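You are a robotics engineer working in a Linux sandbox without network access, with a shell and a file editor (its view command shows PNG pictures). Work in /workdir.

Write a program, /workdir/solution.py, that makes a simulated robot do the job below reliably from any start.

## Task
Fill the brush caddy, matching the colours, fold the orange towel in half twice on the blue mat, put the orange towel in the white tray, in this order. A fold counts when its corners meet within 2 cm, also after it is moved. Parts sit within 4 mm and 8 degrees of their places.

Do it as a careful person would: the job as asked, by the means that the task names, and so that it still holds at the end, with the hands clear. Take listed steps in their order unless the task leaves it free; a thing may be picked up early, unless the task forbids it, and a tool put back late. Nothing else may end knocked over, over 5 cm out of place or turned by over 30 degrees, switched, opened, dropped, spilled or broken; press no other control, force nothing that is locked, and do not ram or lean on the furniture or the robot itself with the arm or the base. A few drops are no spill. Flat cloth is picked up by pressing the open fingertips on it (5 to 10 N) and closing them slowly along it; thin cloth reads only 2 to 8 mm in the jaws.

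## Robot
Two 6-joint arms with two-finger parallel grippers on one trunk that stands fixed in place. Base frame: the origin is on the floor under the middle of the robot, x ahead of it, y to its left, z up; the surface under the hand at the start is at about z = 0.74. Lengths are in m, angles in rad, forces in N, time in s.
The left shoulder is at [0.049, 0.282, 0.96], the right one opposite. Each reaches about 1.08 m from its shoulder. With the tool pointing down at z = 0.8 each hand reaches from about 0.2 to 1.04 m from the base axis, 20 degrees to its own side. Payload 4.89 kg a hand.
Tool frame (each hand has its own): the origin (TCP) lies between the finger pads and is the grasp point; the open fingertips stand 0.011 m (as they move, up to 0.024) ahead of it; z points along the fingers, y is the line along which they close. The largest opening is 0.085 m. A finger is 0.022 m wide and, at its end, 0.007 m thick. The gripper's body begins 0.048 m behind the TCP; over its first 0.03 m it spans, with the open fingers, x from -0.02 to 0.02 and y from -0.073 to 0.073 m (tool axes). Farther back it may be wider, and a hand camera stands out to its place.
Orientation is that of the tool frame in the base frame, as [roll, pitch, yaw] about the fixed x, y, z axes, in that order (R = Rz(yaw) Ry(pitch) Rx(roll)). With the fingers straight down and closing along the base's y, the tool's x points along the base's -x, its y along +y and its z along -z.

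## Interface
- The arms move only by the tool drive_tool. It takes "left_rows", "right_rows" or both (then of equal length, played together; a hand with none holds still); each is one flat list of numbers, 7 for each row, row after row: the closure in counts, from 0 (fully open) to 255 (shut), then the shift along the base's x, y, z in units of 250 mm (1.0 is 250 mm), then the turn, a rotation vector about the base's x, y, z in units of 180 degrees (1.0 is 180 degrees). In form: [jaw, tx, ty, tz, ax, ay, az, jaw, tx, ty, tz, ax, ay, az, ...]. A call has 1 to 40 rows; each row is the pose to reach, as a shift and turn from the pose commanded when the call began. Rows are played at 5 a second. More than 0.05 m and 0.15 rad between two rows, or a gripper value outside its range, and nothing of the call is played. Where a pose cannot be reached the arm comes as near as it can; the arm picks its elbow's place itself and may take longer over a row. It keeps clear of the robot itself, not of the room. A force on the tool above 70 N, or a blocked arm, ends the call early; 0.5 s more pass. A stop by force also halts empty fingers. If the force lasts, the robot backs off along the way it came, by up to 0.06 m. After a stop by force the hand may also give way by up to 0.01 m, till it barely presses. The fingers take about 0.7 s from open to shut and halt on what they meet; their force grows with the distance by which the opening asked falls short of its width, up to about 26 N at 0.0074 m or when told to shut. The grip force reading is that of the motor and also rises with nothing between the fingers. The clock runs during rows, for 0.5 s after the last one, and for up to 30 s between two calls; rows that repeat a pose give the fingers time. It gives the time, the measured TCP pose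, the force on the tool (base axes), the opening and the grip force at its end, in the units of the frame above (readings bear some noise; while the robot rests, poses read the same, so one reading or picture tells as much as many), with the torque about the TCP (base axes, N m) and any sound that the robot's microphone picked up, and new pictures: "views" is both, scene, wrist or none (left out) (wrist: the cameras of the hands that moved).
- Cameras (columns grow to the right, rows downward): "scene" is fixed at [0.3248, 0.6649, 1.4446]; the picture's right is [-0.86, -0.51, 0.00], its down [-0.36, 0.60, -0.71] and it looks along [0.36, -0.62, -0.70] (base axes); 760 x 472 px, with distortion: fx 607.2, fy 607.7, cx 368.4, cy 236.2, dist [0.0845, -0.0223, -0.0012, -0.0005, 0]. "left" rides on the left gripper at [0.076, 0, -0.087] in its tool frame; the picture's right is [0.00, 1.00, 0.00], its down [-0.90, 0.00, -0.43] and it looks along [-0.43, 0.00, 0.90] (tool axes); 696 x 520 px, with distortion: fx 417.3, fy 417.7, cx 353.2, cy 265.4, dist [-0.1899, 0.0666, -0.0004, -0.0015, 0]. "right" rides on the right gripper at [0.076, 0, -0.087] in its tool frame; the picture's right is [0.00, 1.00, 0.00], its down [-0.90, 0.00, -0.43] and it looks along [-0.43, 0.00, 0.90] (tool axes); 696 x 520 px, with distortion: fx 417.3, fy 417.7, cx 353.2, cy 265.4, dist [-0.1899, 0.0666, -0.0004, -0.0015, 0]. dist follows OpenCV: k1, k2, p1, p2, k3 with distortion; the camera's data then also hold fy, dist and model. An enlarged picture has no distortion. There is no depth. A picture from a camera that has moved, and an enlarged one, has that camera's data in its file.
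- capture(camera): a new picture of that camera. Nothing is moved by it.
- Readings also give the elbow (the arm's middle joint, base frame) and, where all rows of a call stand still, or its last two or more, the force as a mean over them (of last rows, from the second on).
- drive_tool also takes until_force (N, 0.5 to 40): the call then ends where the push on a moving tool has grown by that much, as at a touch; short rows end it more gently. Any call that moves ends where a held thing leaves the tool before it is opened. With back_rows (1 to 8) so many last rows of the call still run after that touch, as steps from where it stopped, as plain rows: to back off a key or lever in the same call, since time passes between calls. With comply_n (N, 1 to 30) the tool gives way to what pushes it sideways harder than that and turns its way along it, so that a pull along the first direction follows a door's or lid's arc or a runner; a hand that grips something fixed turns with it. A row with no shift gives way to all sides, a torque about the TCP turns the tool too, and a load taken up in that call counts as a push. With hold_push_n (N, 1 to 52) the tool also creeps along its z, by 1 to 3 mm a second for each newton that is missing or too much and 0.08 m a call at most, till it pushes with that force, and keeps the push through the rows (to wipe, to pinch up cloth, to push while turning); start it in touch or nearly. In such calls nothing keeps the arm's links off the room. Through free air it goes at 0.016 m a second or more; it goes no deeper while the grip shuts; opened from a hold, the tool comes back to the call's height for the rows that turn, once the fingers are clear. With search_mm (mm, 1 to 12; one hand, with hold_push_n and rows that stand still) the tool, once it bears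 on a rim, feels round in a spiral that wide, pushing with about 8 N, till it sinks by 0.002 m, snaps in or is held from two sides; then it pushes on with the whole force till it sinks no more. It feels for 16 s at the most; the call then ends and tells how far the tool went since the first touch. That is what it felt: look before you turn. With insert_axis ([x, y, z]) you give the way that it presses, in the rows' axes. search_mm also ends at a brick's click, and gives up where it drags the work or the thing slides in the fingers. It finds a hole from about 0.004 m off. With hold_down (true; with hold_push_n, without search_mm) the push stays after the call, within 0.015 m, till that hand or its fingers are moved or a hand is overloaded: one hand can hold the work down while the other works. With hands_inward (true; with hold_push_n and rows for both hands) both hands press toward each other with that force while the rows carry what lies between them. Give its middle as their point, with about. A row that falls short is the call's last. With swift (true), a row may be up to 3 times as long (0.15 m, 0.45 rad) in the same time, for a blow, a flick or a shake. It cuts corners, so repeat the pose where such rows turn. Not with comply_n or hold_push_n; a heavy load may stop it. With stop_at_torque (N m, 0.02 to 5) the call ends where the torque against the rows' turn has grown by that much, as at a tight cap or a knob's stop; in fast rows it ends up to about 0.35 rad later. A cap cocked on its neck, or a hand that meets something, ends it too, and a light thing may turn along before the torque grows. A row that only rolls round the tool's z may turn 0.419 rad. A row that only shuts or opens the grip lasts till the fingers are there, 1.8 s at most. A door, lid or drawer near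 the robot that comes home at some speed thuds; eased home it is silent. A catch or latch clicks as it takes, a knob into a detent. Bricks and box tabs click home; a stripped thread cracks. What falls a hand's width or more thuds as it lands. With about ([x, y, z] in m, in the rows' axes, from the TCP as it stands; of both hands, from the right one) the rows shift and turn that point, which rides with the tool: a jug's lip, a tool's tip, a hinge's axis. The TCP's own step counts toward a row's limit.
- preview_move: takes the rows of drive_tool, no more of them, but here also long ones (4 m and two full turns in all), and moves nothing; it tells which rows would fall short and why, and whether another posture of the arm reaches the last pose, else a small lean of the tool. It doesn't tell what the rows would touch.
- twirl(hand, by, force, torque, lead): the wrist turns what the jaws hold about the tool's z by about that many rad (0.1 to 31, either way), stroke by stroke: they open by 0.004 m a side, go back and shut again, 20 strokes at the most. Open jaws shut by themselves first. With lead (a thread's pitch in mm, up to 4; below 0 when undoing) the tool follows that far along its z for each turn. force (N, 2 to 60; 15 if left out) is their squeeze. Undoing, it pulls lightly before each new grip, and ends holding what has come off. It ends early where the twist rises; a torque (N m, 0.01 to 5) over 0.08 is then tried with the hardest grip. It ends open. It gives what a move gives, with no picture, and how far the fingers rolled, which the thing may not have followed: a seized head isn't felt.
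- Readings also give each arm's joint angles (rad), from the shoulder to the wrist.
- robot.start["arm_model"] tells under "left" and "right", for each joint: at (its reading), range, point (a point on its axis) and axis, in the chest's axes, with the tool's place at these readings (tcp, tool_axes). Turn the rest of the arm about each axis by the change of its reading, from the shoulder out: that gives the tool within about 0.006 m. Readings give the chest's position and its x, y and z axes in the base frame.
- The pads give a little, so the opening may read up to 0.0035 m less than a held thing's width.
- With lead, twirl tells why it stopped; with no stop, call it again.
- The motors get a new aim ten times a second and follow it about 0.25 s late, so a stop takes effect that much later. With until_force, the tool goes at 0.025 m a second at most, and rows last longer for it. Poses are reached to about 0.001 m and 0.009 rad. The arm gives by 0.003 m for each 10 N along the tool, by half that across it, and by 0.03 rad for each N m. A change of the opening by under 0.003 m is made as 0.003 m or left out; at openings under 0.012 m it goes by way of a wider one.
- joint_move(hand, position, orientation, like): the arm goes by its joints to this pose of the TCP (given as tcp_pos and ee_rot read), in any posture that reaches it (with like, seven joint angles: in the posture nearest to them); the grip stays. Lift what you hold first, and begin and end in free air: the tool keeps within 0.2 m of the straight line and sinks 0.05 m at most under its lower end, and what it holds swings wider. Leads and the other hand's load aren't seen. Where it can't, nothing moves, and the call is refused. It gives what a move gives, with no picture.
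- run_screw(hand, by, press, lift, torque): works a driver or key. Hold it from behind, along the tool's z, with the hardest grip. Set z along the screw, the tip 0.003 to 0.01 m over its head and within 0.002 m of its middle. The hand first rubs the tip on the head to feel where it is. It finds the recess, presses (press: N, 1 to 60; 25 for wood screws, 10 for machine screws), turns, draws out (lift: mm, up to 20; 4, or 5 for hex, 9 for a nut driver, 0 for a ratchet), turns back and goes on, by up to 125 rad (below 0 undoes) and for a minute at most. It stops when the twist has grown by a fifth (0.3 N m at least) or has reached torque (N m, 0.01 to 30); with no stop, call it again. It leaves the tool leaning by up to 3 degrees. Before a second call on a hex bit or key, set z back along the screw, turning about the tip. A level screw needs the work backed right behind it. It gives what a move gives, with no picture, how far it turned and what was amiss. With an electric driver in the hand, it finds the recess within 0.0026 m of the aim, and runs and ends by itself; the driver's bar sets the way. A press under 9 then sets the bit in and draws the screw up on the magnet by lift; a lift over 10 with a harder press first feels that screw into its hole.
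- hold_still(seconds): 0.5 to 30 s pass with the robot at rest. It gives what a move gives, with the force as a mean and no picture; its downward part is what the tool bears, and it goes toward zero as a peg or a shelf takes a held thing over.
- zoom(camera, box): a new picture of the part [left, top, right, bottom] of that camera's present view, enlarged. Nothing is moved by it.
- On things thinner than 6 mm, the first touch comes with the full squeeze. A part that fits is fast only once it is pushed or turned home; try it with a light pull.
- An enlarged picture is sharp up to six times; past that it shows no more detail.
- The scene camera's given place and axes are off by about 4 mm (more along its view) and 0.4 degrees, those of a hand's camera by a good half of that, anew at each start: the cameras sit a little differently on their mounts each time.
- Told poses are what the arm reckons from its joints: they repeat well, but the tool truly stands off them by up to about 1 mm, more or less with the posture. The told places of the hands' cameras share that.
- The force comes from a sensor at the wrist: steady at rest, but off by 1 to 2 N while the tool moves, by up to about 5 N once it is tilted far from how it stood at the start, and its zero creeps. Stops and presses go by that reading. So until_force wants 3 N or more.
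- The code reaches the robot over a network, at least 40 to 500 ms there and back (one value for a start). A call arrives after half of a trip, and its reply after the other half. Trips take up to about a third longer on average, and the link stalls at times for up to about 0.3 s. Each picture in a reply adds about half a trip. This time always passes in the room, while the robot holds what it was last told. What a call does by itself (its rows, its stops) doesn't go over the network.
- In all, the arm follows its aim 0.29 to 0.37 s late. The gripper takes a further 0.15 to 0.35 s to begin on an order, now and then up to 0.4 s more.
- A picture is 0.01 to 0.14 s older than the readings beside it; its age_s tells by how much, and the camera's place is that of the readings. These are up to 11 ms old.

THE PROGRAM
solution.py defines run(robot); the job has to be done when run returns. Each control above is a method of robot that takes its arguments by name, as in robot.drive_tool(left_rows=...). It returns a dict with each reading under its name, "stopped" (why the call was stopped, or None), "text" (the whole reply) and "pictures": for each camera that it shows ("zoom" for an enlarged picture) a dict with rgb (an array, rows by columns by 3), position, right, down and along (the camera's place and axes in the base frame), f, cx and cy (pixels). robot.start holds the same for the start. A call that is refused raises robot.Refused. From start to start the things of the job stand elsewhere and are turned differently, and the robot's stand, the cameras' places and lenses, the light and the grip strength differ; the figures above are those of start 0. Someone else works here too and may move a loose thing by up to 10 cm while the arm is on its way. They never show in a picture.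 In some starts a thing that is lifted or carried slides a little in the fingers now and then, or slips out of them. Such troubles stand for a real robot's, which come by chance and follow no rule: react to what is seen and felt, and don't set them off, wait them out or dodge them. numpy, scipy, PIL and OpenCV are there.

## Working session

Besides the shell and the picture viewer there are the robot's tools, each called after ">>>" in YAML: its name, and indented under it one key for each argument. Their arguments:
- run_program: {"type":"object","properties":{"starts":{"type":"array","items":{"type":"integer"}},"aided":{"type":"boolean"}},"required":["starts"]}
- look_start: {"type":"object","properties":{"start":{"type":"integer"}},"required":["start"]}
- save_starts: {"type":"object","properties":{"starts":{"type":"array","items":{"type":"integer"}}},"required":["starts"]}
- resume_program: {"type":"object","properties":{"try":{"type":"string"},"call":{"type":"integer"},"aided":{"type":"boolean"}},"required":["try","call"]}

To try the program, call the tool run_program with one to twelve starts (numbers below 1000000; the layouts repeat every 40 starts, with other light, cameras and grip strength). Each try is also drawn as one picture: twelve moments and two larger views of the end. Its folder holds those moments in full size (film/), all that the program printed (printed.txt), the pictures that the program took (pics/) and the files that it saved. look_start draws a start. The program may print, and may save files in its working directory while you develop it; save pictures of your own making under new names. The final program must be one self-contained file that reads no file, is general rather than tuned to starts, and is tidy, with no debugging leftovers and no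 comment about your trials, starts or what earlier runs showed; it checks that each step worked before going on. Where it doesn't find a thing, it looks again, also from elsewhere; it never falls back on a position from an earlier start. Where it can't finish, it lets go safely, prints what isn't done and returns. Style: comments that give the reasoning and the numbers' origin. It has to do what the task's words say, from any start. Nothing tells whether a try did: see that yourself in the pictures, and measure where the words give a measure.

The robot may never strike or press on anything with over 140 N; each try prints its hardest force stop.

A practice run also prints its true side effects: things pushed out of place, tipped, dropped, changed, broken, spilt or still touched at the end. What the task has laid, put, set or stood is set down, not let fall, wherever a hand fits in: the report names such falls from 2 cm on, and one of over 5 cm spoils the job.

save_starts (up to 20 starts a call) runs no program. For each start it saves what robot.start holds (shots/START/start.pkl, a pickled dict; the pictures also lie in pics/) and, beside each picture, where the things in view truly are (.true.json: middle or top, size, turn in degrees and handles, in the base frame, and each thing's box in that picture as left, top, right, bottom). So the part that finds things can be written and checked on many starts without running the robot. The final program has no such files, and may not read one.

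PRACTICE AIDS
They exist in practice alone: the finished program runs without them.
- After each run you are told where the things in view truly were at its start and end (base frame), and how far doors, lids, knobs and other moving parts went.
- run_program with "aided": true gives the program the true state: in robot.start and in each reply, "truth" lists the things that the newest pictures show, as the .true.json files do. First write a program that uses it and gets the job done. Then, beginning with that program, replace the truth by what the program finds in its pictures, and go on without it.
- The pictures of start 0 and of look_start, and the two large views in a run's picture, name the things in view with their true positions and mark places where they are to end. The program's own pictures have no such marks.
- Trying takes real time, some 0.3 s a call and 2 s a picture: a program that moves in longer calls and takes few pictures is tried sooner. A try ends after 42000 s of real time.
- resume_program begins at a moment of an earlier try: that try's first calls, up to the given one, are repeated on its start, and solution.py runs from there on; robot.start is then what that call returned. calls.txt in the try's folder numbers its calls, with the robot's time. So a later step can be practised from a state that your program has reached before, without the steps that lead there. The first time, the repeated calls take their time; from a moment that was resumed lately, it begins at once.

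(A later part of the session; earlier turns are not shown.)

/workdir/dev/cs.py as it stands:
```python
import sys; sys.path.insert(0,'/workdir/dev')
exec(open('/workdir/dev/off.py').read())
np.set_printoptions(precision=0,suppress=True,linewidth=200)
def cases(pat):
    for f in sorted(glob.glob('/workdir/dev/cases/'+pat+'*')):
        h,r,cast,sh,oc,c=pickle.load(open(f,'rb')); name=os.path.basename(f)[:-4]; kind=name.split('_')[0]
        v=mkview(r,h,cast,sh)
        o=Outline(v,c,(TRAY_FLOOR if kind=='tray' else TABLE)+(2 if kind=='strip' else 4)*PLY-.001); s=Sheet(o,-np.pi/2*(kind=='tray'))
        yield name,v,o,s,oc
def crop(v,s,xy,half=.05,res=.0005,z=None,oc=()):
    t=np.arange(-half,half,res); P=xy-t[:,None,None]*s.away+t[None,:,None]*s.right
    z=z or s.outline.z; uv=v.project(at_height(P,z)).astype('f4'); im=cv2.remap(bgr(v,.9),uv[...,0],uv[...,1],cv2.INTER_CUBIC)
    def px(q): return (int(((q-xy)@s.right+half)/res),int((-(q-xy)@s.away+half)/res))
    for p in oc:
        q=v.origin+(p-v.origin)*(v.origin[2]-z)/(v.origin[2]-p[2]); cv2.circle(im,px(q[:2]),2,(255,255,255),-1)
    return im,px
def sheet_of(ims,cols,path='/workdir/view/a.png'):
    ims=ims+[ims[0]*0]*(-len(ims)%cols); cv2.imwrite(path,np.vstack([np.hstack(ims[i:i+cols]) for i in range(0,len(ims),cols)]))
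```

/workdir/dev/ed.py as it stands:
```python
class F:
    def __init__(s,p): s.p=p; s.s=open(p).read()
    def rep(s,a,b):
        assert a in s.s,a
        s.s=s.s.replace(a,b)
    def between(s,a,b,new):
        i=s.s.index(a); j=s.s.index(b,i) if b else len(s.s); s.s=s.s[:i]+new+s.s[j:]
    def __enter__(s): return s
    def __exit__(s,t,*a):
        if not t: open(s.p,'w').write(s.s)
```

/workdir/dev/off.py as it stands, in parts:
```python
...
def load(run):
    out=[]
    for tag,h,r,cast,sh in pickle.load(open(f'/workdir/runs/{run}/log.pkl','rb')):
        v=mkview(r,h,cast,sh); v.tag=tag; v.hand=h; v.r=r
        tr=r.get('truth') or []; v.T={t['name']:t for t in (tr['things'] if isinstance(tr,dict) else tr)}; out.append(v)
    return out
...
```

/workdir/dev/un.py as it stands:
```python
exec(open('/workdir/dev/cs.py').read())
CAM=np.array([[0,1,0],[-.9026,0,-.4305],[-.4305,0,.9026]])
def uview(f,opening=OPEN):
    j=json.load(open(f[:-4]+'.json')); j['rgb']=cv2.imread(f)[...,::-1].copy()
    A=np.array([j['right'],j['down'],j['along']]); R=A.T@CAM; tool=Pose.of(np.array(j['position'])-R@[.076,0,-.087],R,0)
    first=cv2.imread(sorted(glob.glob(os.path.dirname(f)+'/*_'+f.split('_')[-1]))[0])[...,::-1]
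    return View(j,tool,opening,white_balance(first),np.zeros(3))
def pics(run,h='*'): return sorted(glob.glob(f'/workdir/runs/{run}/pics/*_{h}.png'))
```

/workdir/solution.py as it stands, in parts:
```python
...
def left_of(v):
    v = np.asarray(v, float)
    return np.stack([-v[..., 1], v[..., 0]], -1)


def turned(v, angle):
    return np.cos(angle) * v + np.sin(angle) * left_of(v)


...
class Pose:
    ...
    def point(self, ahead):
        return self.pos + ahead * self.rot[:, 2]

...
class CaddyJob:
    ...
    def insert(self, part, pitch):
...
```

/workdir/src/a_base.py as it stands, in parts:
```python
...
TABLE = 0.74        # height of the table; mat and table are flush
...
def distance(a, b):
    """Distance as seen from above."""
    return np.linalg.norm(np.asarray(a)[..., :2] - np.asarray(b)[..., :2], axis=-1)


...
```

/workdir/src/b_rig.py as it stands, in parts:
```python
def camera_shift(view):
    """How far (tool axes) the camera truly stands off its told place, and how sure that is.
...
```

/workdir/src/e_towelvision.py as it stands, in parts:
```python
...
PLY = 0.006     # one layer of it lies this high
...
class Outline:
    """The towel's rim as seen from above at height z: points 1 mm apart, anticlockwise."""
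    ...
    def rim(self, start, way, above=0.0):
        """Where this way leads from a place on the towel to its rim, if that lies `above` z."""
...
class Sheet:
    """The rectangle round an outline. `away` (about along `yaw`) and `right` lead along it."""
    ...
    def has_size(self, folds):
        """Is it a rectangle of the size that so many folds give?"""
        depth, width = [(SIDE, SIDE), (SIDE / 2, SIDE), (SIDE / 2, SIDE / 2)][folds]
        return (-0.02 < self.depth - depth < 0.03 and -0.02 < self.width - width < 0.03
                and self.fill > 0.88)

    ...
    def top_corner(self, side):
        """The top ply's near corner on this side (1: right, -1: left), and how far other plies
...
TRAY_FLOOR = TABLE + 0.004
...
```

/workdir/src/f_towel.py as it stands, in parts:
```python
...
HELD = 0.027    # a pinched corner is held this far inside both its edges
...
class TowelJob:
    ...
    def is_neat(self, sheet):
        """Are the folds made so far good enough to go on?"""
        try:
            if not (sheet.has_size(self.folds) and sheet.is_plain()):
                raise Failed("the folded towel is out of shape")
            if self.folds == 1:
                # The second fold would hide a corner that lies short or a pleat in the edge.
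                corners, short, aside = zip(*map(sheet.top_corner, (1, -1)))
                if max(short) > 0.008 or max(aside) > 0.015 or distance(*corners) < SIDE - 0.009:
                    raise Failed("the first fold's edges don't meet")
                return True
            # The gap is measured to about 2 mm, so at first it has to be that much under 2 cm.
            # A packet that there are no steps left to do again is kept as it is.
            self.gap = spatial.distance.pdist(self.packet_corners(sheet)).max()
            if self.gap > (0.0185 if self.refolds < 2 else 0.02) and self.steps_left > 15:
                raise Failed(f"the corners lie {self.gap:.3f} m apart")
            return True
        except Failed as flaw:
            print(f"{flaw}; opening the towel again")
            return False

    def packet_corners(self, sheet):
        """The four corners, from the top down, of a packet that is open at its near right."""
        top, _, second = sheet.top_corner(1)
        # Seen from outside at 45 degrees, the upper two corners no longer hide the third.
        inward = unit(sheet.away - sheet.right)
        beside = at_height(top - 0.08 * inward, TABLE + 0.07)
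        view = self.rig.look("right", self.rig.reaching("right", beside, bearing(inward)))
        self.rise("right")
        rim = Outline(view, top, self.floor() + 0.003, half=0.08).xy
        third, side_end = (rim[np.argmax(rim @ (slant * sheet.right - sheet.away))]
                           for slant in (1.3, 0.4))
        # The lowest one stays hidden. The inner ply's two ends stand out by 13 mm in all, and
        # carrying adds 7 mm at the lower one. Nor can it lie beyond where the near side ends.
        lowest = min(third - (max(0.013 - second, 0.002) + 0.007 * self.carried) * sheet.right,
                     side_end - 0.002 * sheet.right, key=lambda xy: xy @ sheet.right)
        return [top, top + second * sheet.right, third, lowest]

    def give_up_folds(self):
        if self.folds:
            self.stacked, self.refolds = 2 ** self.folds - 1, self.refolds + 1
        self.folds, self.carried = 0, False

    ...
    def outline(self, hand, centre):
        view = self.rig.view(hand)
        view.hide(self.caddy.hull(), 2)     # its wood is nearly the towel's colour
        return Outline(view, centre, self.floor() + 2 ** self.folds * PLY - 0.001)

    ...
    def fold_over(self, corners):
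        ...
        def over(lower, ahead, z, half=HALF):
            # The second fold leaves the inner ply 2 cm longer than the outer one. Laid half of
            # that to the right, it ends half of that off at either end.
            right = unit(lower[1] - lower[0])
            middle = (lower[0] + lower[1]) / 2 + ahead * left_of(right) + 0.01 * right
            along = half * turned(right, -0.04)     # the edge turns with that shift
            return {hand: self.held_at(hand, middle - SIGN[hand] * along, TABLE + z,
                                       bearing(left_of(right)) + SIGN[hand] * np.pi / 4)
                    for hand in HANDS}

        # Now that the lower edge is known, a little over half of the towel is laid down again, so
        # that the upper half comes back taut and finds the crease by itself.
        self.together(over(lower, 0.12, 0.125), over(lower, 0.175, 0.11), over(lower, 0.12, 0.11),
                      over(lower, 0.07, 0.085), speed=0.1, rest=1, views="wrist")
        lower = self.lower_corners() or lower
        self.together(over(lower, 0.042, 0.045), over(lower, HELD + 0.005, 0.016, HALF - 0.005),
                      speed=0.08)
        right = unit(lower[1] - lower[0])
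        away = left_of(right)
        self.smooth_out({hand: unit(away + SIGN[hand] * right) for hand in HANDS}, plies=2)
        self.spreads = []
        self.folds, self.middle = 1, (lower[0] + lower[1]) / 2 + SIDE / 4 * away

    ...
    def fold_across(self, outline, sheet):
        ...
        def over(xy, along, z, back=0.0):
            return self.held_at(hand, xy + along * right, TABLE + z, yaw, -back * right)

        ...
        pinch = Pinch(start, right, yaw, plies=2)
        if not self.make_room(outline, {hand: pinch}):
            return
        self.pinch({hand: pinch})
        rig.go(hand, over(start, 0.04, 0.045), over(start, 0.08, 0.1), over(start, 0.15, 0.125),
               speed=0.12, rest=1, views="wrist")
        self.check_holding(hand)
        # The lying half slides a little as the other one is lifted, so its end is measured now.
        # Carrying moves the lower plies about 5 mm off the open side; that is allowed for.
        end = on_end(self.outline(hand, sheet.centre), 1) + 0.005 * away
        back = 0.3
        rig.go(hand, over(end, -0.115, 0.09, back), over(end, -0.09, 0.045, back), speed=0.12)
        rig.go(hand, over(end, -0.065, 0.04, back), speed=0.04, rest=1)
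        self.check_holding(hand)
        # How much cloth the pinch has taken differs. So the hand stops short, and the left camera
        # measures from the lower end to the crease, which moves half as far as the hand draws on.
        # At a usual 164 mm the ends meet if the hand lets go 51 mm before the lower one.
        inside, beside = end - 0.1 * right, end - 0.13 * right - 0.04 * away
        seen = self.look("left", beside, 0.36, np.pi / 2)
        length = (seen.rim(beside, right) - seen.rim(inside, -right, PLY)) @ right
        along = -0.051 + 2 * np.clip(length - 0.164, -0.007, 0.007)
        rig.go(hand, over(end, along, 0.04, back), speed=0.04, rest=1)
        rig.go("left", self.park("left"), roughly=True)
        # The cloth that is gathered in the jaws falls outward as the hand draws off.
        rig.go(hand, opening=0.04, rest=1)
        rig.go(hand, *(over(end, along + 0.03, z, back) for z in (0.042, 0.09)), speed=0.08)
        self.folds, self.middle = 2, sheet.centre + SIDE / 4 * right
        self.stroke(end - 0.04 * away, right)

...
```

View /workdir/view/a.png

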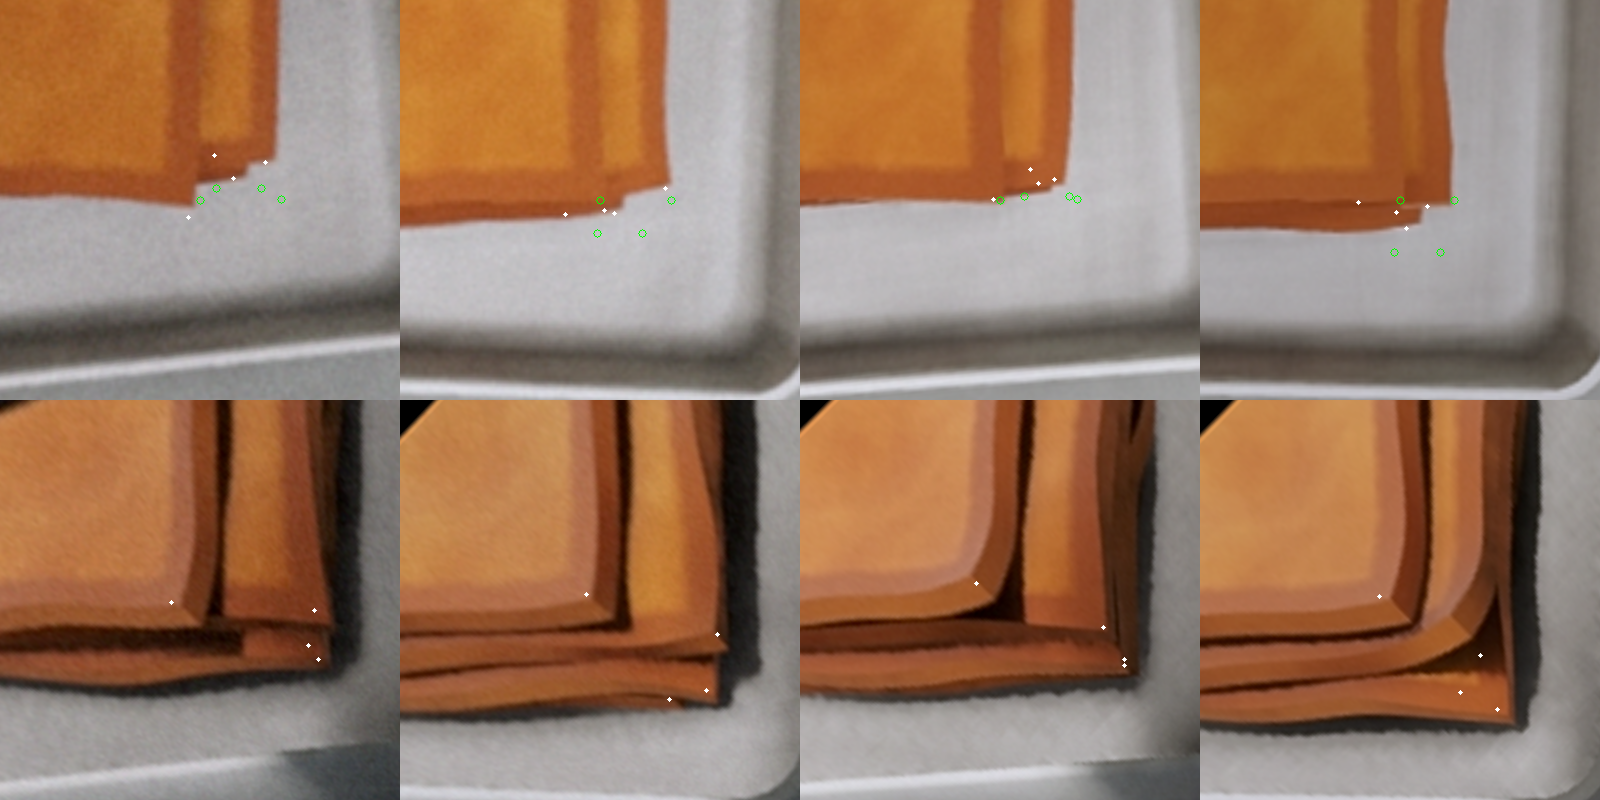

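```bash
cd /workdir && cat > dev/s89.py <<'E'
exec(open('/workdir/dev/un.py').read())
import io,contextlib
with contextlib.redirect_stdout(io.StringIO()): import s87
np.set_printoptions(precision=0); T=[]; B=[]
for k,oc in s87.C.items():
    run=os.path.basename(glob.glob(f'/workdir/runs/09[35-9]_start{k}')[-1]); P=pics(run,'right')
    sh,_=max((camera_shift(uview(f)) for f in P[:2]),key=lambda a:a[1])
    def V(f):
        v=uview(f); v.origin=v.origin+v.tool.rot@sh; return v
    oc=np.array(oc); v=V(P[-2]); o=Outline(v,oc[0]+[.065,-.07],TRAY_FLOOR+4*PLY-.001); s=Sheet(o,-np.pi/2)
    top,short,second=s.top_corner(1); rim=o.xy[distance(o.xy,top)<.03]; M=1e3*np.array([s.right,s.away]).T
    tr=(oc[1:]-oc[0])@M
    B.append([*tr[0],1e3*second,-1e3*short]+[x for sl in (1,2) for x in (rim[np.argmax(rim@(sl*s.right-s.away))]-top)@M])
    for f in P[::-1]:
        j=json.load(open(f[:-4]+'.json'))
        if not(.34<j['position'][2]-.74<.37): continue
        v=V(f); o=Outline(v,v.origin[:2],TABLE+2*PLY-.001); s=Sheet(o)
        if s.has_size(1): break
    (cr,sr,ar),(cl,sl,al)=s.top_corner(1),s.top_corner(-1)
    T.append([*(1e3*np.array([sr,ar,sl,al,s.width,(cl-cr)@s.away])),*tr[0],*(tr[2]-tr[1]),*tr[1]])
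    print(k,np.array(T[-1]),np.array(B[-1]))
T=np.array(T); B=np.array(B); np.set_printoptions(precision=1)
print('shortR asideR shortL asideL width tilt | 2nd-top | low-3rd | 3rd-top'); print(T.mean(0),T.std(0),sep='\n'); print(np.corrcoef(T.T)[:6,6:])
for i in (2,4,6): e=B[:,i:i+2]-B[:,:2]; print(e.mean(0),e.std(0))
E
python3 dev/s89.py
```

```text
400 [  0.   2.  -1.   8. 320.  -2.  13.  -4.  -8.   6.   6.  -7.] [13. -4. 12. -6. 10. -2. 10. -2.]
401 [  1.   2.   1.   9. 322.   0.  17.   3.  -9.  -1.  10.  -2.] [17.  3. 15. -2. 12.  5. 13.  5.]
402 [ -0.   2.  -1.  10. 320.  -0.  17.  -1.  -9.   0.  13.  -2.] [17. -1. 15. -2. 12.  0. 12.  1.]
403 [ -0.   2.  -0.   9. 322.  -1.  13.  -5. -12.   2.  10. -10.] [13. -5. 12. -9.  8. -2.  9. -1.]
404 [  0.   2.   0.   9. 323.  -0.  16.   0.  -9.   2.  14.  -4.] [16.  0. 16. -2. 13.  1. 14.  2.]
405 [  0.   2.   0.   8. 321.   1.  15.   1. -10.  -0.  11.  -7.] [15.  1. 14. -5. 12.  3. 12.  3.]
406 [  1.   2.  -1.   8. 322.  -1.  16.   1. -12.   3.  12.  -3.] [16.  1. 16. -4. 14.  2. 14.  2.]
409 [  0.   2.  -0.  12. 321.  -1.  15.  -0. -11.  -1.  15.  -0.] [15. -0. 15. -1. 11.  2. 11.  2.]
410 [  0.   2.   0.   7. 321.   0.  14.   3. -10.   3.  14.  -2.] [14.  3. 14. -2. 10.  2. 11.  5.]
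411 [ -0.   2.  -0.   7. 320.   0.  17.   3.  -4.   2.  13. -10.] [17.  3. 17. -8. 10. -6. 10. -5.]
412 [ -0.   2.   0.  12. 322.   1.  10.  -5. -12.   2.   7.  -7.] [10. -5. 11. -6.  6. -3.  6. -2.]
413 [ -0.   1.   0.   7. 319.   0.  19.   9.  -4.   5.  15.   5.] [19.  9. 16. -0. 14.  9. 14. 10.]
414 [ -0.   1.  -1.   3. 323.  -0.  16.   2. -10.  -1.   8.  -4.] [16.  2. 14. -5. 13.  4. 13.  4.]
415 [  0.   1.   0.   8. 321.  -2.  16.   2.  -1.   3.  15.   0.] [16.  2. 16. -1. 12.  4. 12.  5.]
416 [  1.   2.  -0.  12. 323.  -2.  12.  -2. -14.  -4.  10.  -3.] [12. -2. 13. -5. 11. -1. 12. -0.]
417 [ -0.   1.  -0.   8. 321.   0.  14.   0. -10.   1.  10.  -7.] [14.  0. 13. -5. 11.  2. 11.  2.]
418 [ -0.   2.  -1.   8. 323.  -2.  11.  -2. -10.   2.   5.  -9.] [11. -2. 10. -7.  7.  1.  7.  2.]
419 [ -0.   2.   0.   7. 322.   0.  10.  -1. -10.   5.   8.  -7.] [10. -1. 11. -7.  9.  0.  9.  0.]
420 [  0.   2.  -0.  10. 322.   0.  13.   1.  -8.   2.  13.  -8.] [13.  1. 14. -6.  9. -4. 10. -3.]
421 [  1.   1.  -0.   8. 314.   2.  15.   3.  -4.   2.  11. -12.] [15.  3. 13. -8.  6. -6.  7. -5.]
422 [  0.   2.   0.  10. 321.   0.  14.  -2. -11.   1.  11.  -4.] [14. -2. 15. -3. 13. -0. 13. -0.]
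424 [  1.   2.  -0.   8. 320.  -1.  13.  -2. -11.  -3.   8.  -4.] [13. -2. 10. -4.  8.  1.  8.  2.]
425 [  0.   1.  -0.  12. 323.  -2.   8.  -1. -14.  -4.   6.  -2.] [ 8. -1.  9. -3.  3.  1.  4.  2.]
shortR asideR shortL asideL width tilt | 2nd-top | low-3rd | 3rd-top
[  0.1   1.7  -0.1   8.7 321.2  -0.4  14.1   0.1  -9.3   1.2  10.6  -4.8]
[0.4 0.4 0.5 2.  1.9 1.  2.6 3.1 3.2 2.6 3.  3.8]
[[-0.1  0.  -0.2 -0.4  0.1  0.1]
 [-0.1 -0.5 -0.4 -0.2 -0.1 -0.3]
 [-0.   0.2  0.1  0.   0.3  0.2]
 [-0.4 -0.4 -0.5 -0.5  0.   0.1]
 [-0.4 -0.3 -0.6 -0.2 -0.2  0.2]
 [ 0.4  0.4  0.3  0.3  0.3 -0.2]]
[-0.6 -4.5] [1.1 2.9]
[-4.   0.4] [1.9 3.1]
[-3.5  1.1] [1.7 3.1]
```

```bash
cd /workdir && cp solution.py final_095.py && cp -r src src_bak10 && cat > dev/e12.py <<'E'
import sys; sys.path.insert(0,'/workdir/dev')
from ed import F
with F('/workdir/src/f_towel.py') as f:
    f.rep("max(aside) > 0.015","max(aside) > 0.017")
    f.rep('''        top, _, second = sheet.top_corner(1)
''','''        top, _, beyond = sheet.top_corner(1)
        # The second ply stands out to the right. If its corner is set back, so is the outline's.
        tip = max(sheet.outline.xy, key=lambda xy: xy @ (sheet.right - sheet.away))
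        second = top + beyond * sheet.right + max((tip - top) @ sheet.away, 0) * sheet.away
''')
    f.between("        # The lowest one stays hidden.","    def give_up_folds",'''        # The lowest one stays hidden. The inner ply's two ends stand out by 13 mm in all, and
        # by 10 mm more after carrying. Nor can it lie beyond where the near side ends.
        lowest = min(third - max(0.013 + 0.01 * self.carried - beyond, 0.002) * sheet.right,
                     side_end - 0.002 * sheet.right, key=lambda xy: xy @ sheet.right)
        # The top corner's tip lies a little outside the place where its two edges' lines meet.
        return [top - 0.001 * (sheet.right + sheet.away), second, third, lowest]

''')
    f.rep('''            # The second fold leaves the inner ply 2 cm longer than the outer one. Laid half of
''','''            # In the tray the inner ply ends up 24 mm longer than the outer one. Laid half of
''')
    f.rep("ahead * left_of(right) + 0.01 * right","ahead * left_of(right) + 0.012 * right")
    f.rep("turned(right, -0.04)","turned(right, -0.05)")
    f.rep("over(lower, HELD + 0.005, 0.016","over(lower, HELD + 0.006, 0.016")
    f.rep("lower plies about 5 mm off","lower plies about 3 mm off")
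    f.rep("sheet.centre), 1) + 0.005 * away","sheet.centre), 1) + 0.003 * away")
    f.rep("lets go 51 mm before","lets go 53 mm before")
    f.rep("along = -0.051 +","along = -0.053 +")
    f.rep("        # The top corner's tip lies a little outside the place where its two edges' lines meet.\n",
          "        # The pinch leaves the top corner 1 mm to the near left of where its edges point.\n")
E
python3 dev/e12.py && cat src/*.py > solution.py && python3 -c "
import ast;ast.parse(open('solution.py').read())" && awk 'length>100' solution.py; python3 dev/s88.py | cut -c1-23 | tr '\n' ';'
```

```text
400 true 15.3 est 19.9 ;401 true 17.9 est 17.3 ;402 true 17.0 est 16.0 ;403 true 15.3 est 17.7 ;404 true 16.0 est 16.9 ;405 true 16.6 est 16.0 ;406 true 16.0 est 16.9 ;409 true 15.0 est 16.0 ;410 true 14.3 est 15.9 ;411 true 17.1 est 17.7 ;412 true 15.0 est 18.2 ;413 true 21.2 est 20.2 ;414 true 19.7 est 17.8 ;415 true 16.0 est 17.3 ;416 true 16.8 est 14.3 ;417 true 15.7 est 16.8 ;418 true 16.2 est 19.8 ;419 true 12.0 est 18.6 ;420 true 15.3 est 16.1 ;421 true 16.3 est 17.1 ;422 true 14.1 est 15.7 ;424 true 17.5 est 19.1 ;425 true 16.8 est 18.3 ;
```

```bash
cd /workdir && cat > dev/e13.py <<'E'
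import sys; sys.path.insert(0,'/workdir/dev')
from ed import F
with F('/workdir/src/f_towel.py') as f:
    f.between("        # The pinch leaves the top corner 1 mm","    def give_up_folds",'''        # The edges bend near a corner, which puts the outer two 1 to 2 mm off their lines.
        return [top - 0.001 * (sheet.right + sheet.away), second, third,
                lowest + 0.002 * sheet.away]

''')
E
python3 dev/e13.py && cat src/*.py > solution.py && python3 -c "
import ast;ast.parse(open('solution.py').read())" && awk 'length>100' solution.py; python3 dev/s88.py | cut -c1-23 | tr '\n' ';'
```

```text
400 true 15.3 est 19.1 ;401 true 17.9 est 17.3 ;402 true 17.0 est 16.0 ;403 true 15.3 est 16.4 ;404 true 16.0 est 16.9 ;405 true 16.6 est 15.8 ;406 true 16.0 est 16.9 ;409 true 15.0 est 16.0 ;410 true 14.3 est 15.9 ;411 true 17.1 est 17.7 ;412 true 15.0 est 17.3 ;413 true 21.2 est 20.2 ;414 true 19.7 est 16.7 ;415 true 16.0 est 17.3 ;416 true 16.8 est 14.3 ;417 true 15.7 est 15.6 ;418 true 16.2 est 18.9 ;419 true 12.0 est 17.5 ;420 true 15.3 est 16.1 ;421 true 16.3 est 15.8 ;422 true 14.1 est 15.7 ;424 true 17.5 est 18.0 ;425 true 16.8 est 17.8 ;
```

>>> run_program:
  starts: [426,431,438,439,453,454,427,428,429,432,435,448]

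```text
start 426: the program ran to its end; ended at 370 s after 161 calls; force stops 0; side effects: none; picture: runs/096_start426/film.png
truly, at the start (base frame, m): brush caddy middle [0.839, 0.359, 0.758], turned -123.0 degrees; red dauber brush middle [0.685, 0.3, 0.784], turned -27.0 degrees; green dauber brush middle [0.615, 0.383, 0.784], turned -126.0 degrees; yellow dauber brush middle [0.806, 0.142, 0.784], turned -80.0 degrees; black dauber brush middle [0.869, 0.141, 0.784], turned 34.0 degrees; teal bottle middle [0.58, 0.27, 0.79], turned -97.0 degrees; purple bottle middle [0.675, 0.236, 0.79], turned 85.0 degrees; orange towel middle [0.852, -0.112, 0.759], its own corners [[0.823, -0.005, 0.743], [0.771, -0.11, 0.743], [0.805, -0.245, 0.743], [0.877, -0.025, 0.763]], 30% lying open; blue mat top [0.745, -0.08, 0.74], turned 90.0 degrees; tray top [0.705, -0.43, 0.744], turned -90.0 degrees; white tray middle [0.705, -0.43, 0.755], turned -90.0 degrees
truly, at the end (base frame, m): brush caddy middle [0.839, 0.359, 0.758], turned -123.0 degrees; red dauber brush middle [0.846, 0.42, 0.792], turned -66.0 degrees; green dauber brush middle [0.816, 0.374, 0.792], turned -91.0 degrees; yellow dauber brush middle [0.784, 0.327, 0.792], turned -27.0 degrees; black dauber brush middle [0.863, 0.343, 0.792], turned 25.0 degrees; teal bottle middle [0.893, 0.39, 0.798], turned -71.0 degrees; purple bottle middle [0.831, 0.297, 0.798], turned 115.0 degrees; orange towel middle [0.701, -0.417, 0.756], its own corners [[0.634, -0.354, 0.77], [0.62, -0.357, 0.758], [0.618, -0.347, 0.751], [0.623, -0.347, 0.747]], 27% lying open; blue mat top [0.745, -0.08, 0.74], turned 90.0 degrees; tray top [0.705, -0.43, 0.744], turned -90.0 degrees; white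 tray middle [0.705, -0.43, 0.755], turned -90.0 degrees
Done: the caddy is filled and the folded towel lies in the tray.

start 431: the program ran to its end; ended at 1322 s after 517 calls; force stops 0; side effects: none; picture: runs/096_start431/film.png
truly, at the start (base frame, m): brush caddy middle [0.827, 0.125, 0.758], turned -104.0 degrees; red dauber brush middle [0.545, 0.16, 0.784], turned 64.0 degrees; green dauber brush middle [0.589, 0.049, 0.784], turned 177.0 degrees; yellow dauber brush middle [0.643, 0.144, 0.784], turned -129.0 degrees; black dauber brush middle [0.72, 0.153, 0.784], turned -167.0 degrees; teal bottle middle [0.67, 0.086, 0.79], turned 95.0 degrees; purple bottle middle [0.79, 0.293, 0.79], turned -129.0 degrees; orange towel middle [0.78, -0.26, 0.76], its own corners [[0.71, -0.174, 0.743], [0.705, -0.291, 0.743], [0.804, -0.405, 0.743], [0.752, -0.188, 0.783]], 29% lying open; blue mat top [0.745, -0.18, 0.74], turned 90.0 degrees; tray top [0.705, -0.53, 0.744], turned -90.0 degrees; white tray middle [0.705, -0.53, 0.755], turned -90.0 degrees
truly, at the end (base frame, m): brush caddy middle [0.827, 0.125, 0.758], turned -104.0 degrees; red dauber brush middle [0.813, 0.186, 0.792], turned 75.0 degrees; green dauber brush middle [0.799, 0.131, 0.792], turned 128.0 degrees; yellow dauber brush middle [0.786, 0.077, 0.792], turned -175.0 degrees; black dauber brush middle [0.853, 0.118, 0.792], turned -166.0 degrees; teal bottle middle [0.867, 0.173, 0.798], turned 63.0 degrees; purple bottle middle [0.841, 0.064, 0.798], turned -177.0 degrees; orange towel middle [0.697, -0.523, 0.755], its own corners [[0.621, -0.449, 0.763], [0.633, -0.446, 0.766], [0.633, -0.446, 0.747], [0.62, -0.445, 0.752]], 26% lying open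; blue mat top [0.745, -0.18, 0.74], turned 90.0 degrees; tray top [0.705, -0.53, 0.744], turned -90.0 degrees; white tray middle [0.705, -0.53, 0.755], turned -90.0 degrees
the corners lie 0.019 m apart; opening the towel again
the first fold's edges don't meet; opening the towel again
the corners lie 0.023 m apart; opening the towel again
a corner of the towel is not where it should be; looking again
Done: the caddy is filled and the folded towel lies in the tray.

start 438: the program ran to its end; ended at 829 s after 365 calls; force stops 0; side effects: none; picture: runs/096_start438/film.png
truly, at the start (base frame, m): brush caddy middle [0.893, 0.123, 0.758], turned -23.0 degrees; red dauber brush middle [0.89, 0.335, 0.784], turned -108.0 degrees; green dauber brush middle [0.786, 0.319, 0.784], turned 120.0 degrees; yellow dauber brush middle [0.709, 0.169, 0.784], turned -170.0 degrees; black dauber brush middle [0.632, 0.277, 0.784], turned 101.0 degrees; teal bottle middle [0.704, 0.419, 0.79], turned -168.0 degrees; purple bottle middle [0.632, 0.189, 0.79], turned 67.0 degrees; orange towel middle [0.842, -0.17, 0.759], its own corners [[0.775, -0.082, 0.743], [0.769, -0.202, 0.743], [0.858, -0.316, 0.743], [0.821, -0.08, 0.77]], 30% lying open; blue mat top [0.795, -0.13, 0.74], turned 90.0 degrees; tray top [0.755, -0.48, 0.744], turned -90.0 degrees; white tray middle [0.755, -0.48, 0.755], turned -90.0 degrees
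truly, at the end (base frame, m): brush caddy middle [0.893, 0.122, 0.758], turned -23.0 degrees; red dauber brush middle [0.83, 0.118, 0.792], turned -124.0 degrees; green dauber brush middle [0.882, 0.096, 0.792], turned 107.0 degrees; yellow dauber brush middle [0.933, 0.075, 0.792], turned -170.0 degrees; black dauber brush middle [0.903, 0.149, 0.792], turned 172.0 degrees; teal bottle middle [0.851, 0.169, 0.798], turned -145.0 degrees; purple bottle middle [0.955, 0.126, 0.798], turned 36.0 degrees; orange towel middle [0.743, -0.471, 0.756], its own corners [[0.682, -0.39, 0.747], [0.69, -0.389, 0.764], [0.673, -0.396, 0.761], [0.673, -0.389, 0.756]], 27% lying open; blue mat top [0.795, -0.13, 0.74], turned 90.0 degrees; tray top [0.755, -0.48, 0.744], turned -90.0 degrees; white tray middle [0.755, -0.48, 0.755], turned -90.0 degrees
the corners lie 0.022 m apart; opening the towel again
Done: the caddy is filled and the folded towel lies in the tray.

start 439: the program ran to its end; ended at 539 s after 209 calls; force stops 0; side effects: none; picture: runs/096_start439/film.png
truly, at the start (base frame, m): brush caddy middle [0.698, 0.349, 0.758], turned -102.0 degrees; red dauber brush middle [0.752, 0.157, 0.784], turned -114.0 degrees; green dauber brush middle [0.586, 0.423, 0.784], turned 20.0 degrees; yellow dauber brush middle [0.521, 0.172, 0.784], turned -1.0 degrees; black dauber brush middle [0.891, 0.156, 0.784], turned -12.0 degrees; teal bottle middle [0.488, 0.222, 0.79], turned -80.0 degrees; purple bottle middle [0.586, 0.197, 0.79], turned 145.0 degrees; orange towel middle [0.726, -0.098, 0.759], its own corners [[0.626, -0.046, 0.743], [0.67, -0.156, 0.743], [0.799, -0.223, 0.743], [0.674, -0.029, 0.773]], 30% lying open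; blue mat top [0.695, -0.08, 0.74], turned 90.0 degrees; tray top [0.655, -0.43, 0.744], turned -90.0 degrees; white tray middle [0.655, -0.43, 0.755], turned -90.0 degrees
truly, at the end (base frame, m): brush caddy middle [0.698, 0.349, 0.758], turned -102.0 degrees; red dauber brush middle [0.681, 0.409, 0.792], turned -94.0 degrees; green dauber brush middle [0.67, 0.356, 0.792], turned 70.0 degrees; yellow dauber brush middle [0.658, 0.3, 0.792], turned 74.0 degrees; black dauber brush middle [0.724, 0.343, 0.792], turned -1.0 degrees; teal bottle middle [0.737, 0.399, 0.798], turned -22.0 degrees; purple bottle middle [0.713, 0.289, 0.798], turned 60.0 degrees; orange towel middle [0.649, -0.422, 0.756], its own corners [[0.58, -0.351, 0.768], [0.569, -0.351, 0.753], [0.57, -0.352, 0.747], [0.583, -0.349, 0.747]], 27% lying open; blue mat top [0.695, -0.08, 0.74], turned 90.0 degrees; tray top [0.655, -0.43, 0.744], turned -90.0 degrees; white tray middle [0.655, -0.43, 0.755], turned -90.0 degrees
the purple bottle is not between the jaws; looking again
stopped in row 6 (left hand): the held thing left the tool; the commanded pose is now the measured one; looking again
Done: the caddy is filled and the folded towel lies in the tray.

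start 453: the program ran to its end; ended at 1681 s after 652 calls; force stops 0; side effects: none; picture: runs/096_start453/film.png
truly, at the start (base frame, m): brush caddy middle [0.706, 0.104, 0.758], turned -137.0 degrees; red dauber brush middle [0.399, 0.042, 0.784], turned 170.0 degrees; green dauber brush middle [0.421, 0.101, 0.784], turned -76.0 degrees; yellow dauber brush middle [0.485, 0.267, 0.784], turned 8.0 degrees; black dauber brush middle [0.372, 0.194, 0.784], turned -10.0 degrees; teal bottle middle [0.562, 0.123, 0.79], turned -93.0 degrees; purple bottle middle [0.503, 0.157, 0.79], turned -21.0 degrees; orange towel middle [0.668, -0.162, 0.76], its own corners [[0.609, -0.073, 0.744], [0.593, -0.186, 0.743], [0.675, -0.294, 0.744], [0.639, -0.11, 0.785]], 30% lying open; blue mat top [0.595, -0.18, 0.74], turned 90.0 degrees; tray top [0.555, -0.53, 0.744], turned -90.0 degrees; white tray middle [0.555, -0.53, 0.755], turned -90.0 degrees
truly, at the end (base frame, m): brush caddy middle [0.706, 0.104, 0.758], turned -137.0 degrees; red dauber brush middle [0.728, 0.163, 0.792], turned -135.0 degrees; green dauber brush middle [0.686, 0.125, 0.792], turned -14.0 degrees; yellow dauber brush middle [0.645, 0.086, 0.792], turned 44.0 degrees; black dauber brush middle [0.725, 0.083, 0.792], turned -18.0 degrees; teal bottle middle [0.766, 0.122, 0.798], turned -63.0 degrees; purple bottle middle [0.684, 0.045, 0.798], turned 7.0 degrees; orange towel middle [0.546, -0.522, 0.756], its own corners [[0.481, -0.445, 0.747], [0.48, -0.446, 0.77], [0.475, -0.446, 0.765], [0.47, -0.446, 0.748]], 26% lying open; blue mat top [0.595, -0.18, 0.74], turned 90.0 degrees; tray top [0.555, -0.53, 0.744], turned -90.0 degrees; white tray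 middle [0.555, -0.53, 0.755], turned -90.0 degrees
the corners lie 0.021 m apart; opening the towel again
a corner of the towel is not where it should be; looking again
a corner of the towel is not where it should be; looking again
a corner of the towel is not where it should be; looking again
a corner of the towel is not where it should be; looking again
Done: the caddy is filled and the folded towel lies in the tray.

start 454: the program ran to its end; ended at 979 s after 457 calls; force stops 0; side effects: none; picture: runs/096_start454/film.png
truly, at the start (base frame, m): brush caddy middle [0.689, 0.17, 0.758], turned 97.0 degrees; red dauber brush middle [0.451, 0.156, 0.784], turned 14.0 degrees; green dauber brush middle [0.577, 0.287, 0.784], turned -4.0 degrees; yellow dauber brush middle [0.557, 0.193, 0.784], turned 18.0 degrees; black dauber brush middle [0.403, 0.266, 0.784], turned 76.0 degrees; teal bottle middle [0.44, 0.37, 0.79], turned 111.0 degrees; purple bottle middle [0.595, 0.382, 0.79], turned 110.0 degrees; orange towel middle [0.651, -0.128, 0.759], its own corners [[0.578, -0.051, 0.743], [0.584, -0.17, 0.743], [0.677, -0.272, 0.743], [0.619, -0.04, 0.773]], 29% lying open; blue mat top [0.595, -0.08, 0.74], turned 90.0 degrees; tray top [0.555, -0.43, 0.744], turned -90.0 degrees; white tray middle [0.555, -0.43, 0.755], turned -90.0 degrees
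truly, at the end (base frame, m): brush caddy middle [0.69, 0.17, 0.758], turned 97.0 degrees; red dauber brush middle [0.724, 0.117, 0.792], turned 23.0 degrees; green dauber brush middle [0.717, 0.173, 0.792], turned -50.0 degrees; yellow dauber brush middle [0.711, 0.228, 0.792], turned -14.0 degrees; black dauber brush middle [0.662, 0.166, 0.792], turned 100.0 degrees; teal bottle middle [0.668, 0.111, 0.798], turned 80.0 degrees; purple bottle middle [0.655, 0.223, 0.798], turned 79.0 degrees; orange towel middle [0.55, -0.428, 0.758], its own corners [[0.48, -0.351, 0.763], [0.492, -0.37, 0.747], [0.47, -0.358, 0.747], [0.474, -0.352, 0.751]], 26% lying open; blue mat top [0.595, -0.08, 0.74], turned 90.0 degrees; tray top [0.555, -0.434, 0.744], turned -90.0 degrees; white tray middle [0.555, -0.434, 0.755], turned -90.0 degrees
the corners lie 0.022 m apart; opening the towel again
the fingers didn't get all plies of the towel; looking again
the fingers didn't get all plies of the towel; looking again
the fingers didn't get all plies of the towel; looking again
the fingers didn't get all plies of the towel; looking again
the fingers didn't get all plies of the towel; looking again
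the fingers didn't get all plies of the towel; looking again
the fingers didn't get all plies of the towel; looking again
the fingers didn't get all plies of the towel; looking again
the fingers didn't get all plies of the towel; looking again
the fingers didn't get all plies of the towel; looking again
the fingers didn't get all plies of the towel; looking again
Done: the caddy is filled and the folded towel lies in the tray.

start 427: the program ran to its end; ended at 532 s after 210 calls; force stops 0; side effects: none; picture: runs/096_start427/film.png
truly, at the start (base frame, m): brush caddy middle [0.788, 0.175, 0.758], turned -81.0 degrees; red dauber brush middle [0.518, 0.186, 0.784], turned 3.0 degrees; green dauber brush middle [0.68, 0.262, 0.784], turned 120.0 degrees; yellow dauber brush middle [0.639, 0.142, 0.784], turned 82.0 degrees; black dauber brush middle [0.524, 0.246, 0.784], turned 18.0 degrees; teal bottle middle [0.589, 0.381, 0.79], turned 163.0 degrees; purple bottle middle [0.558, 0.302, 0.79], turned 10.0 degrees; orange towel middle [0.705, -0.137, 0.761], its own corners [[0.627, -0.061, 0.743], [0.642, -0.177, 0.743], [0.73, -0.264, 0.743], [0.66, -0.088, 0.791]], 27% lying open; blue mat top [0.645, -0.08, 0.74], turned 90.0 degrees; tray top [0.605, -0.43, 0.744], turned -90.0 degrees; white tray middle [0.605, -0.43, 0.755], turned -90.0 degrees
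truly, at the end (base frame, m): brush caddy middle [0.788, 0.175, 0.758], turned -81.0 degrees; red dauber brush middle [0.751, 0.225, 0.792], turned 48.0 degrees; green dauber brush middle [0.761, 0.17, 0.792], turned 81.0 degrees; yellow dauber brush middle [0.77, 0.115, 0.792], turned 50.0 degrees; black dauber brush middle [0.816, 0.179, 0.792], turned -2.0 degrees; teal bottle middle [0.807, 0.235, 0.798], turned 116.0 degrees; purple bottle middle [0.825, 0.124, 0.798], turned -114.0 degrees; orange towel middle [0.599, -0.429, 0.756], its own corners [[0.544, -0.351, 0.771], [0.528, -0.349, 0.756], [0.527, -0.351, 0.75], [0.534, -0.355, 0.747]], 26% lying open; blue mat top [0.645, -0.08, 0.74], turned 90.0 degrees; tray top [0.605, -0.43, 0.744], turned -90.0 degrees; white tray middle [0.605, -0.43, 0.755], turned -90.0 degrees
the purple bottle is not between the jaws; looking again
stopped in row 9 (left hand): the held thing left the tool; the commanded pose is now the measured one; looking again
Done: the caddy is filled and the folded towel lies in the tray.

start 428: the program ran to its end; ended at 389 s after 164 calls; force stops 0; side effects: none; picture: runs/096_start428/film.png
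truly, at the start (base frame, m): brush caddy middle [0.68, 0.165, 0.758], turned -95.0 degrees; red dauber brush middle [0.361, 0.114, 0.784], turned 22.0 degrees; green dauber brush middle [0.552, 0.354, 0.784], turned -9.0 degrees; yellow dauber brush middle [0.499, 0.399, 0.784], turned -10.0 degrees; black dauber brush middle [0.467, 0.164, 0.784], turned 9.0 degrees; teal bottle middle [0.431, 0.309, 0.79], turned -165.0 degrees; purple bottle middle [0.39, 0.175, 0.79], turned -165.0 degrees; orange towel middle [0.65, -0.145, 0.76], its own corners [[0.561, -0.08, 0.743], [0.589, -0.195, 0.743], [0.708, -0.277, 0.743], [0.604, -0.085, 0.784]], 30% lying open; blue mat top [0.595, -0.08, 0.74], turned 90.0 degrees; tray top [0.555, -0.43, 0.744], turned -90.0 degrees; white tray middle [0.555, -0.43, 0.755], turned -90.0 degrees
truly, at the end (base frame, m): brush caddy middle [0.68, 0.165, 0.758], turned -95.0 degrees; red dauber brush middle [0.657, 0.223, 0.792], turned 72.0 degrees; green dauber brush middle [0.652, 0.167, 0.792], turned -70.0 degrees; yellow dauber brush middle [0.647, 0.111, 0.792], turned -82.0 degrees; black dauber brush middle [0.709, 0.162, 0.792], turned 32.0 degrees; teal bottle middle [0.712, 0.219, 0.798], turned 160.0 degrees; purple bottle middle [0.702, 0.106, 0.798], turned -177.0 degrees; orange towel middle [0.547, -0.424, 0.755], its own corners [[0.485, -0.349, 0.768], [0.468, -0.347, 0.754], [0.472, -0.351, 0.75], [0.482, -0.35, 0.747]], 27% lying open; blue mat top [0.595, -0.08, 0.74], turned 90.0 degrees; tray top [0.555, -0.43, 0.744], turned -90.0 degrees; white tray middle [0.555, -0.43, 0.755], turned -90.0 degrees
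Done: the caddy is filled and the folded towel lies in the tray.

start 429: the program ran to its end; ended at 2076 s after 823 calls; force stops 0; side effects: none; picture: runs/096_start429/film.png
truly, at the start (base frame, m): brush caddy middle [0.793, 0.156, 0.758], turned -21.0 degrees; red dauber brush middle [0.491, 0.279, 0.784], turned -47.0 degrees; green dauber brush middle [0.579, 0.419, 0.784], turned 142.0 degrees; yellow dauber brush middle [0.586, 0.331, 0.784], turned -24.0 degrees; black dauber brush middle [0.571, 0.2, 0.784], turned 93.0 degrees; teal bottle middle [0.481, 0.14, 0.79], turned -67.0 degrees; purple bottle middle [0.636, 0.14, 0.79], turned -48.0 degrees; orange towel middle [0.763, -0.134, 0.759], its own corners [[0.705, -0.039, 0.743], [0.682, -0.153, 0.743], [0.763, -0.282, 0.743], [0.756, -0.046, 0.77]], 30% lying open; blue mat top [0.645, -0.13, 0.74], turned 90.0 degrees; tray top [0.605, -0.48, 0.744], turned -90.0 degrees; white tray middle [0.605, -0.48, 0.755], turned -90.0 degrees
truly, at the end (base frame, m): brush caddy middle [0.793, 0.156, 0.758], turned -21.0 degrees; red dauber brush middle [0.731, 0.15, 0.792], turned -51.0 degrees; green dauber brush middle [0.783, 0.129, 0.792], turned 120.0 degrees; yellow dauber brush middle [0.835, 0.109, 0.792], turned -36.0 degrees; black dauber brush middle [0.804, 0.181, 0.792], turned 179.0 degrees; teal bottle middle [0.75, 0.202, 0.798], turned -11.0 degrees; purple bottle middle [0.856, 0.161, 0.798], turned 0.0 degrees; orange towel middle [0.592, -0.478, 0.756], its own corners [[0.526, -0.401, 0.758], [0.523, -0.394, 0.753], [0.532, -0.402, 0.747], [0.538, -0.393, 0.761]], 26% lying open; blue mat top [0.645, -0.13, 0.74], turned 90.0 degrees; tray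 top [0.605, -0.48, 0.744], turned -90.0 degrees; white tray middle [0.605, -0.48, 0.755], turned -90.0 degrees
the corners lie 0.019 m apart; opening the towel again
the corners lie 0.020 m apart; opening the towel again
a hand didn't get where it was sent; looking again
the fingers didn't get all plies of the towel; looking again
the first fold's edges don't meet; opening the towel again
the corners lie 0.022 m apart; opening the towel again
a corner of the towel is not where it should be; looking again
the hands would meet; looking again
a corner of the towel is not where it should be; looking again
the folded towel is out of shape; opening the towel again
Done: the caddy is filled and the folded towel lies in the tray.

start 432: the program ran to its end; ended at 468 s after 186 calls; force stops 0; side effects: none; picture: runs/096_start432/film.png
truly, at the start (base frame, m): brush caddy middle [0.847, 0.176, 0.758], turned -106.0 degrees; red dauber brush middle [0.509, 0.248, 0.784], turned -21.0 degrees; green dauber brush middle [0.659, 0.211, 0.784], turned -113.0 degrees; yellow dauber brush middle [0.725, 0.262, 0.784], turned 139.0 degrees; black dauber brush middle [0.597, 0.121, 0.784], turned 162.0 degrees; teal bottle middle [0.526, 0.118, 0.79], turned -129.0 degrees; purple bottle middle [0.725, 0.178, 0.79], turned -159.0 degrees; orange towel middle [0.812, -0.149, 0.76], its own corners [[0.741, -0.061, 0.743], [0.737, -0.175, 0.743], [0.846, -0.292, 0.743], [0.776, -0.116, 0.793]], 30% lying open; blue mat top [0.695, -0.13, 0.74], turned 90.0 degrees; tray top [0.655, -0.48, 0.744], turned -90.0 degrees; white tray middle [0.655, -0.48, 0.755], turned -90.0 degrees
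truly, at the end (base frame, m): brush caddy middle [0.847, 0.175, 0.758], turned -107.0 degrees; red dauber brush middle [0.837, 0.237, 0.792], turned -13.0 degrees; green dauber brush middle [0.82, 0.183, 0.792], turned -174.0 degrees; yellow dauber brush middle [0.804, 0.129, 0.792], turned 69.0 degrees; black dauber brush middle [0.875, 0.167, 0.792], turned 173.0 degrees; teal bottle middle [0.891, 0.221, 0.798], turned -70.0 degrees; purple bottle middle [0.857, 0.113, 0.798], turned 160.0 degrees; orange towel middle [0.652, -0.478, 0.755], its own corners [[0.585, -0.403, 0.769], [0.574, -0.404, 0.753], [0.574, -0.406, 0.747], [0.594, -0.406, 0.747]], 27% lying open; blue mat top [0.695, -0.13, 0.74], turned 90.0 degrees; tray top [0.655, -0.48, 0.744], turned -90.0 degrees; white tray middle [0.655, -0.48, 0.755], turned -90.0 degrees
Done: the caddy is filled and the folded towel lies in the tray.

start 435: the program ran to its end; ended at 1748 s after 708 calls; force stops 0; side effects: none; picture: runs/096_start435/film.png
truly, at the start (base frame, m): brush caddy middle [0.88, 0.23, 0.758], turned -71.0 degrees; red dauber brush middle [0.452, 0.242, 0.784], turned 150.0 degrees; green dauber brush middle [0.612, 0.203, 0.784], turned -80.0 degrees; yellow dauber brush middle [0.569, 0.304, 0.784], turned 137.0 degrees; black dauber brush middle [0.699, 0.098, 0.784], turned 131.0 degrees; teal bottle middle [0.565, 0.132, 0.79], turned -51.0 degrees; purple bottle middle [0.463, 0.385, 0.79], turned 33.0 degrees; orange towel middle [0.711, -0.16, 0.76], its own corners [[0.642, -0.082, 0.743], [0.646, -0.199, 0.743], [0.732, -0.292, 0.744], [0.682, -0.074, 0.77]], 28% lying open; blue mat top [0.645, -0.13, 0.74], turned 90.0 degrees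; tray top [0.605, -0.48, 0.744], turned -90.0 degrees; white tray middle [0.605, -0.48, 0.755], turned -90.0 degrees
truly, at the end (base frame, m): brush caddy middle [0.88, 0.23, 0.758], turned -71.0 degrees; red dauber brush middle [0.836, 0.274, 0.792], turned 164.0 degrees; green dauber brush middle [0.854, 0.22, 0.792], turned -107.0 degrees; yellow dauber brush middle [0.872, 0.168, 0.792], turned 105.0 degrees; black dauber brush middle [0.906, 0.239, 0.792], turned 173.0 degrees; teal bottle middle [0.888, 0.293, 0.798], turned -48.0 degrees; purple bottle middle [0.924, 0.186, 0.798], turned 11.0 degrees; orange towel middle [0.603, -0.472, 0.756], its own corners [[0.523, -0.4, 0.748], [0.523, -0.404, 0.759], [0.538, -0.402, 0.768], [0.535, -0.398, 0.747]], 27% lying open; blue mat top [0.645, -0.13, 0.74], turned 90.0 degrees; tray top [0.605, -0.48, 0.744], turned -90.0 degrees; white tray middle [0.605, -0.48, 0.755], turned -90.0 degrees
the corners lie 0.021 m apart; opening the towel again
the corners lie 0.020 m apart; opening the towel again
the corners lie 0.021 m apart; opening the towel again
a corner of the towel is tucked under; opening the towel again
a corner of the towel is tucked under; opening the towel again
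Done: the caddy is filled and the folded towel lies in the tray.

start 448: the program ran to its end; ended at 375 s after 168 calls; force stops 0; side effects: none; picture: runs/096_start448/film.png
truly, at the start (base frame, m): brush caddy middle [0.842, 0.165, 0.758], turned 9.0 degrees; red dauber brush middle [0.558, 0.125, 0.784], turned 178.0 degrees; green dauber brush middle [0.533, 0.173, 0.784], turned -22.0 degrees; yellow dauber brush middle [0.435, 0.175, 0.784], turned 3.0 degrees; black dauber brush middle [0.642, 0.204, 0.784], turned -133.0 degrees; teal bottle middle [0.661, 0.115, 0.79], turned 172.0 degrees; purple bottle middle [0.533, 0.289, 0.79], turned 45.0 degrees; orange towel middle [0.668, -0.2, 0.76], its own corners [[0.6, -0.117, 0.743], [0.599, -0.235, 0.743], [0.679, -0.332, 0.743], [0.644, -0.115, 0.772]], 28% lying open; blue mat top [0.645, -0.13, 0.74], turned 90.0 degrees; tray top [0.605, -0.48, 0.744], turned -90.0 degrees; white tray middle [0.605, -0.48, 0.755], turned -90.0 degrees
truly, at the end (base frame, m): brush caddy middle [0.842, 0.166, 0.758], turned 9.0 degrees; red dauber brush middle [0.792, 0.129, 0.792], turned -161.0 degrees; green dauber brush middle [0.847, 0.138, 0.792], turned -8.0 degrees; yellow dauber brush middle [0.902, 0.146, 0.792], turned 26.0 degrees; black dauber brush middle [0.837, 0.194, 0.792], turned 170.0 degrees; teal bottle middle [0.782, 0.184, 0.798], turned 163.0 degrees; purple bottle middle [0.893, 0.203, 0.798], turned 24.0 degrees; orange towel middle [0.598, -0.477, 0.756], its own corners [[0.538, -0.402, 0.771], [0.522, -0.407, 0.757], [0.52, -0.403, 0.75], [0.528, -0.402, 0.747]], 26% lying open; blue mat top [0.645, -0.13, 0.74], turned 90.0 degrees; tray top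 [0.605, -0.48, 0.744], turned -90.0 degrees; white tray middle [0.605, -0.48, 0.755], turned -90.0 degrees
Done: the caddy is filled and the folded towel lies in the tray.
```

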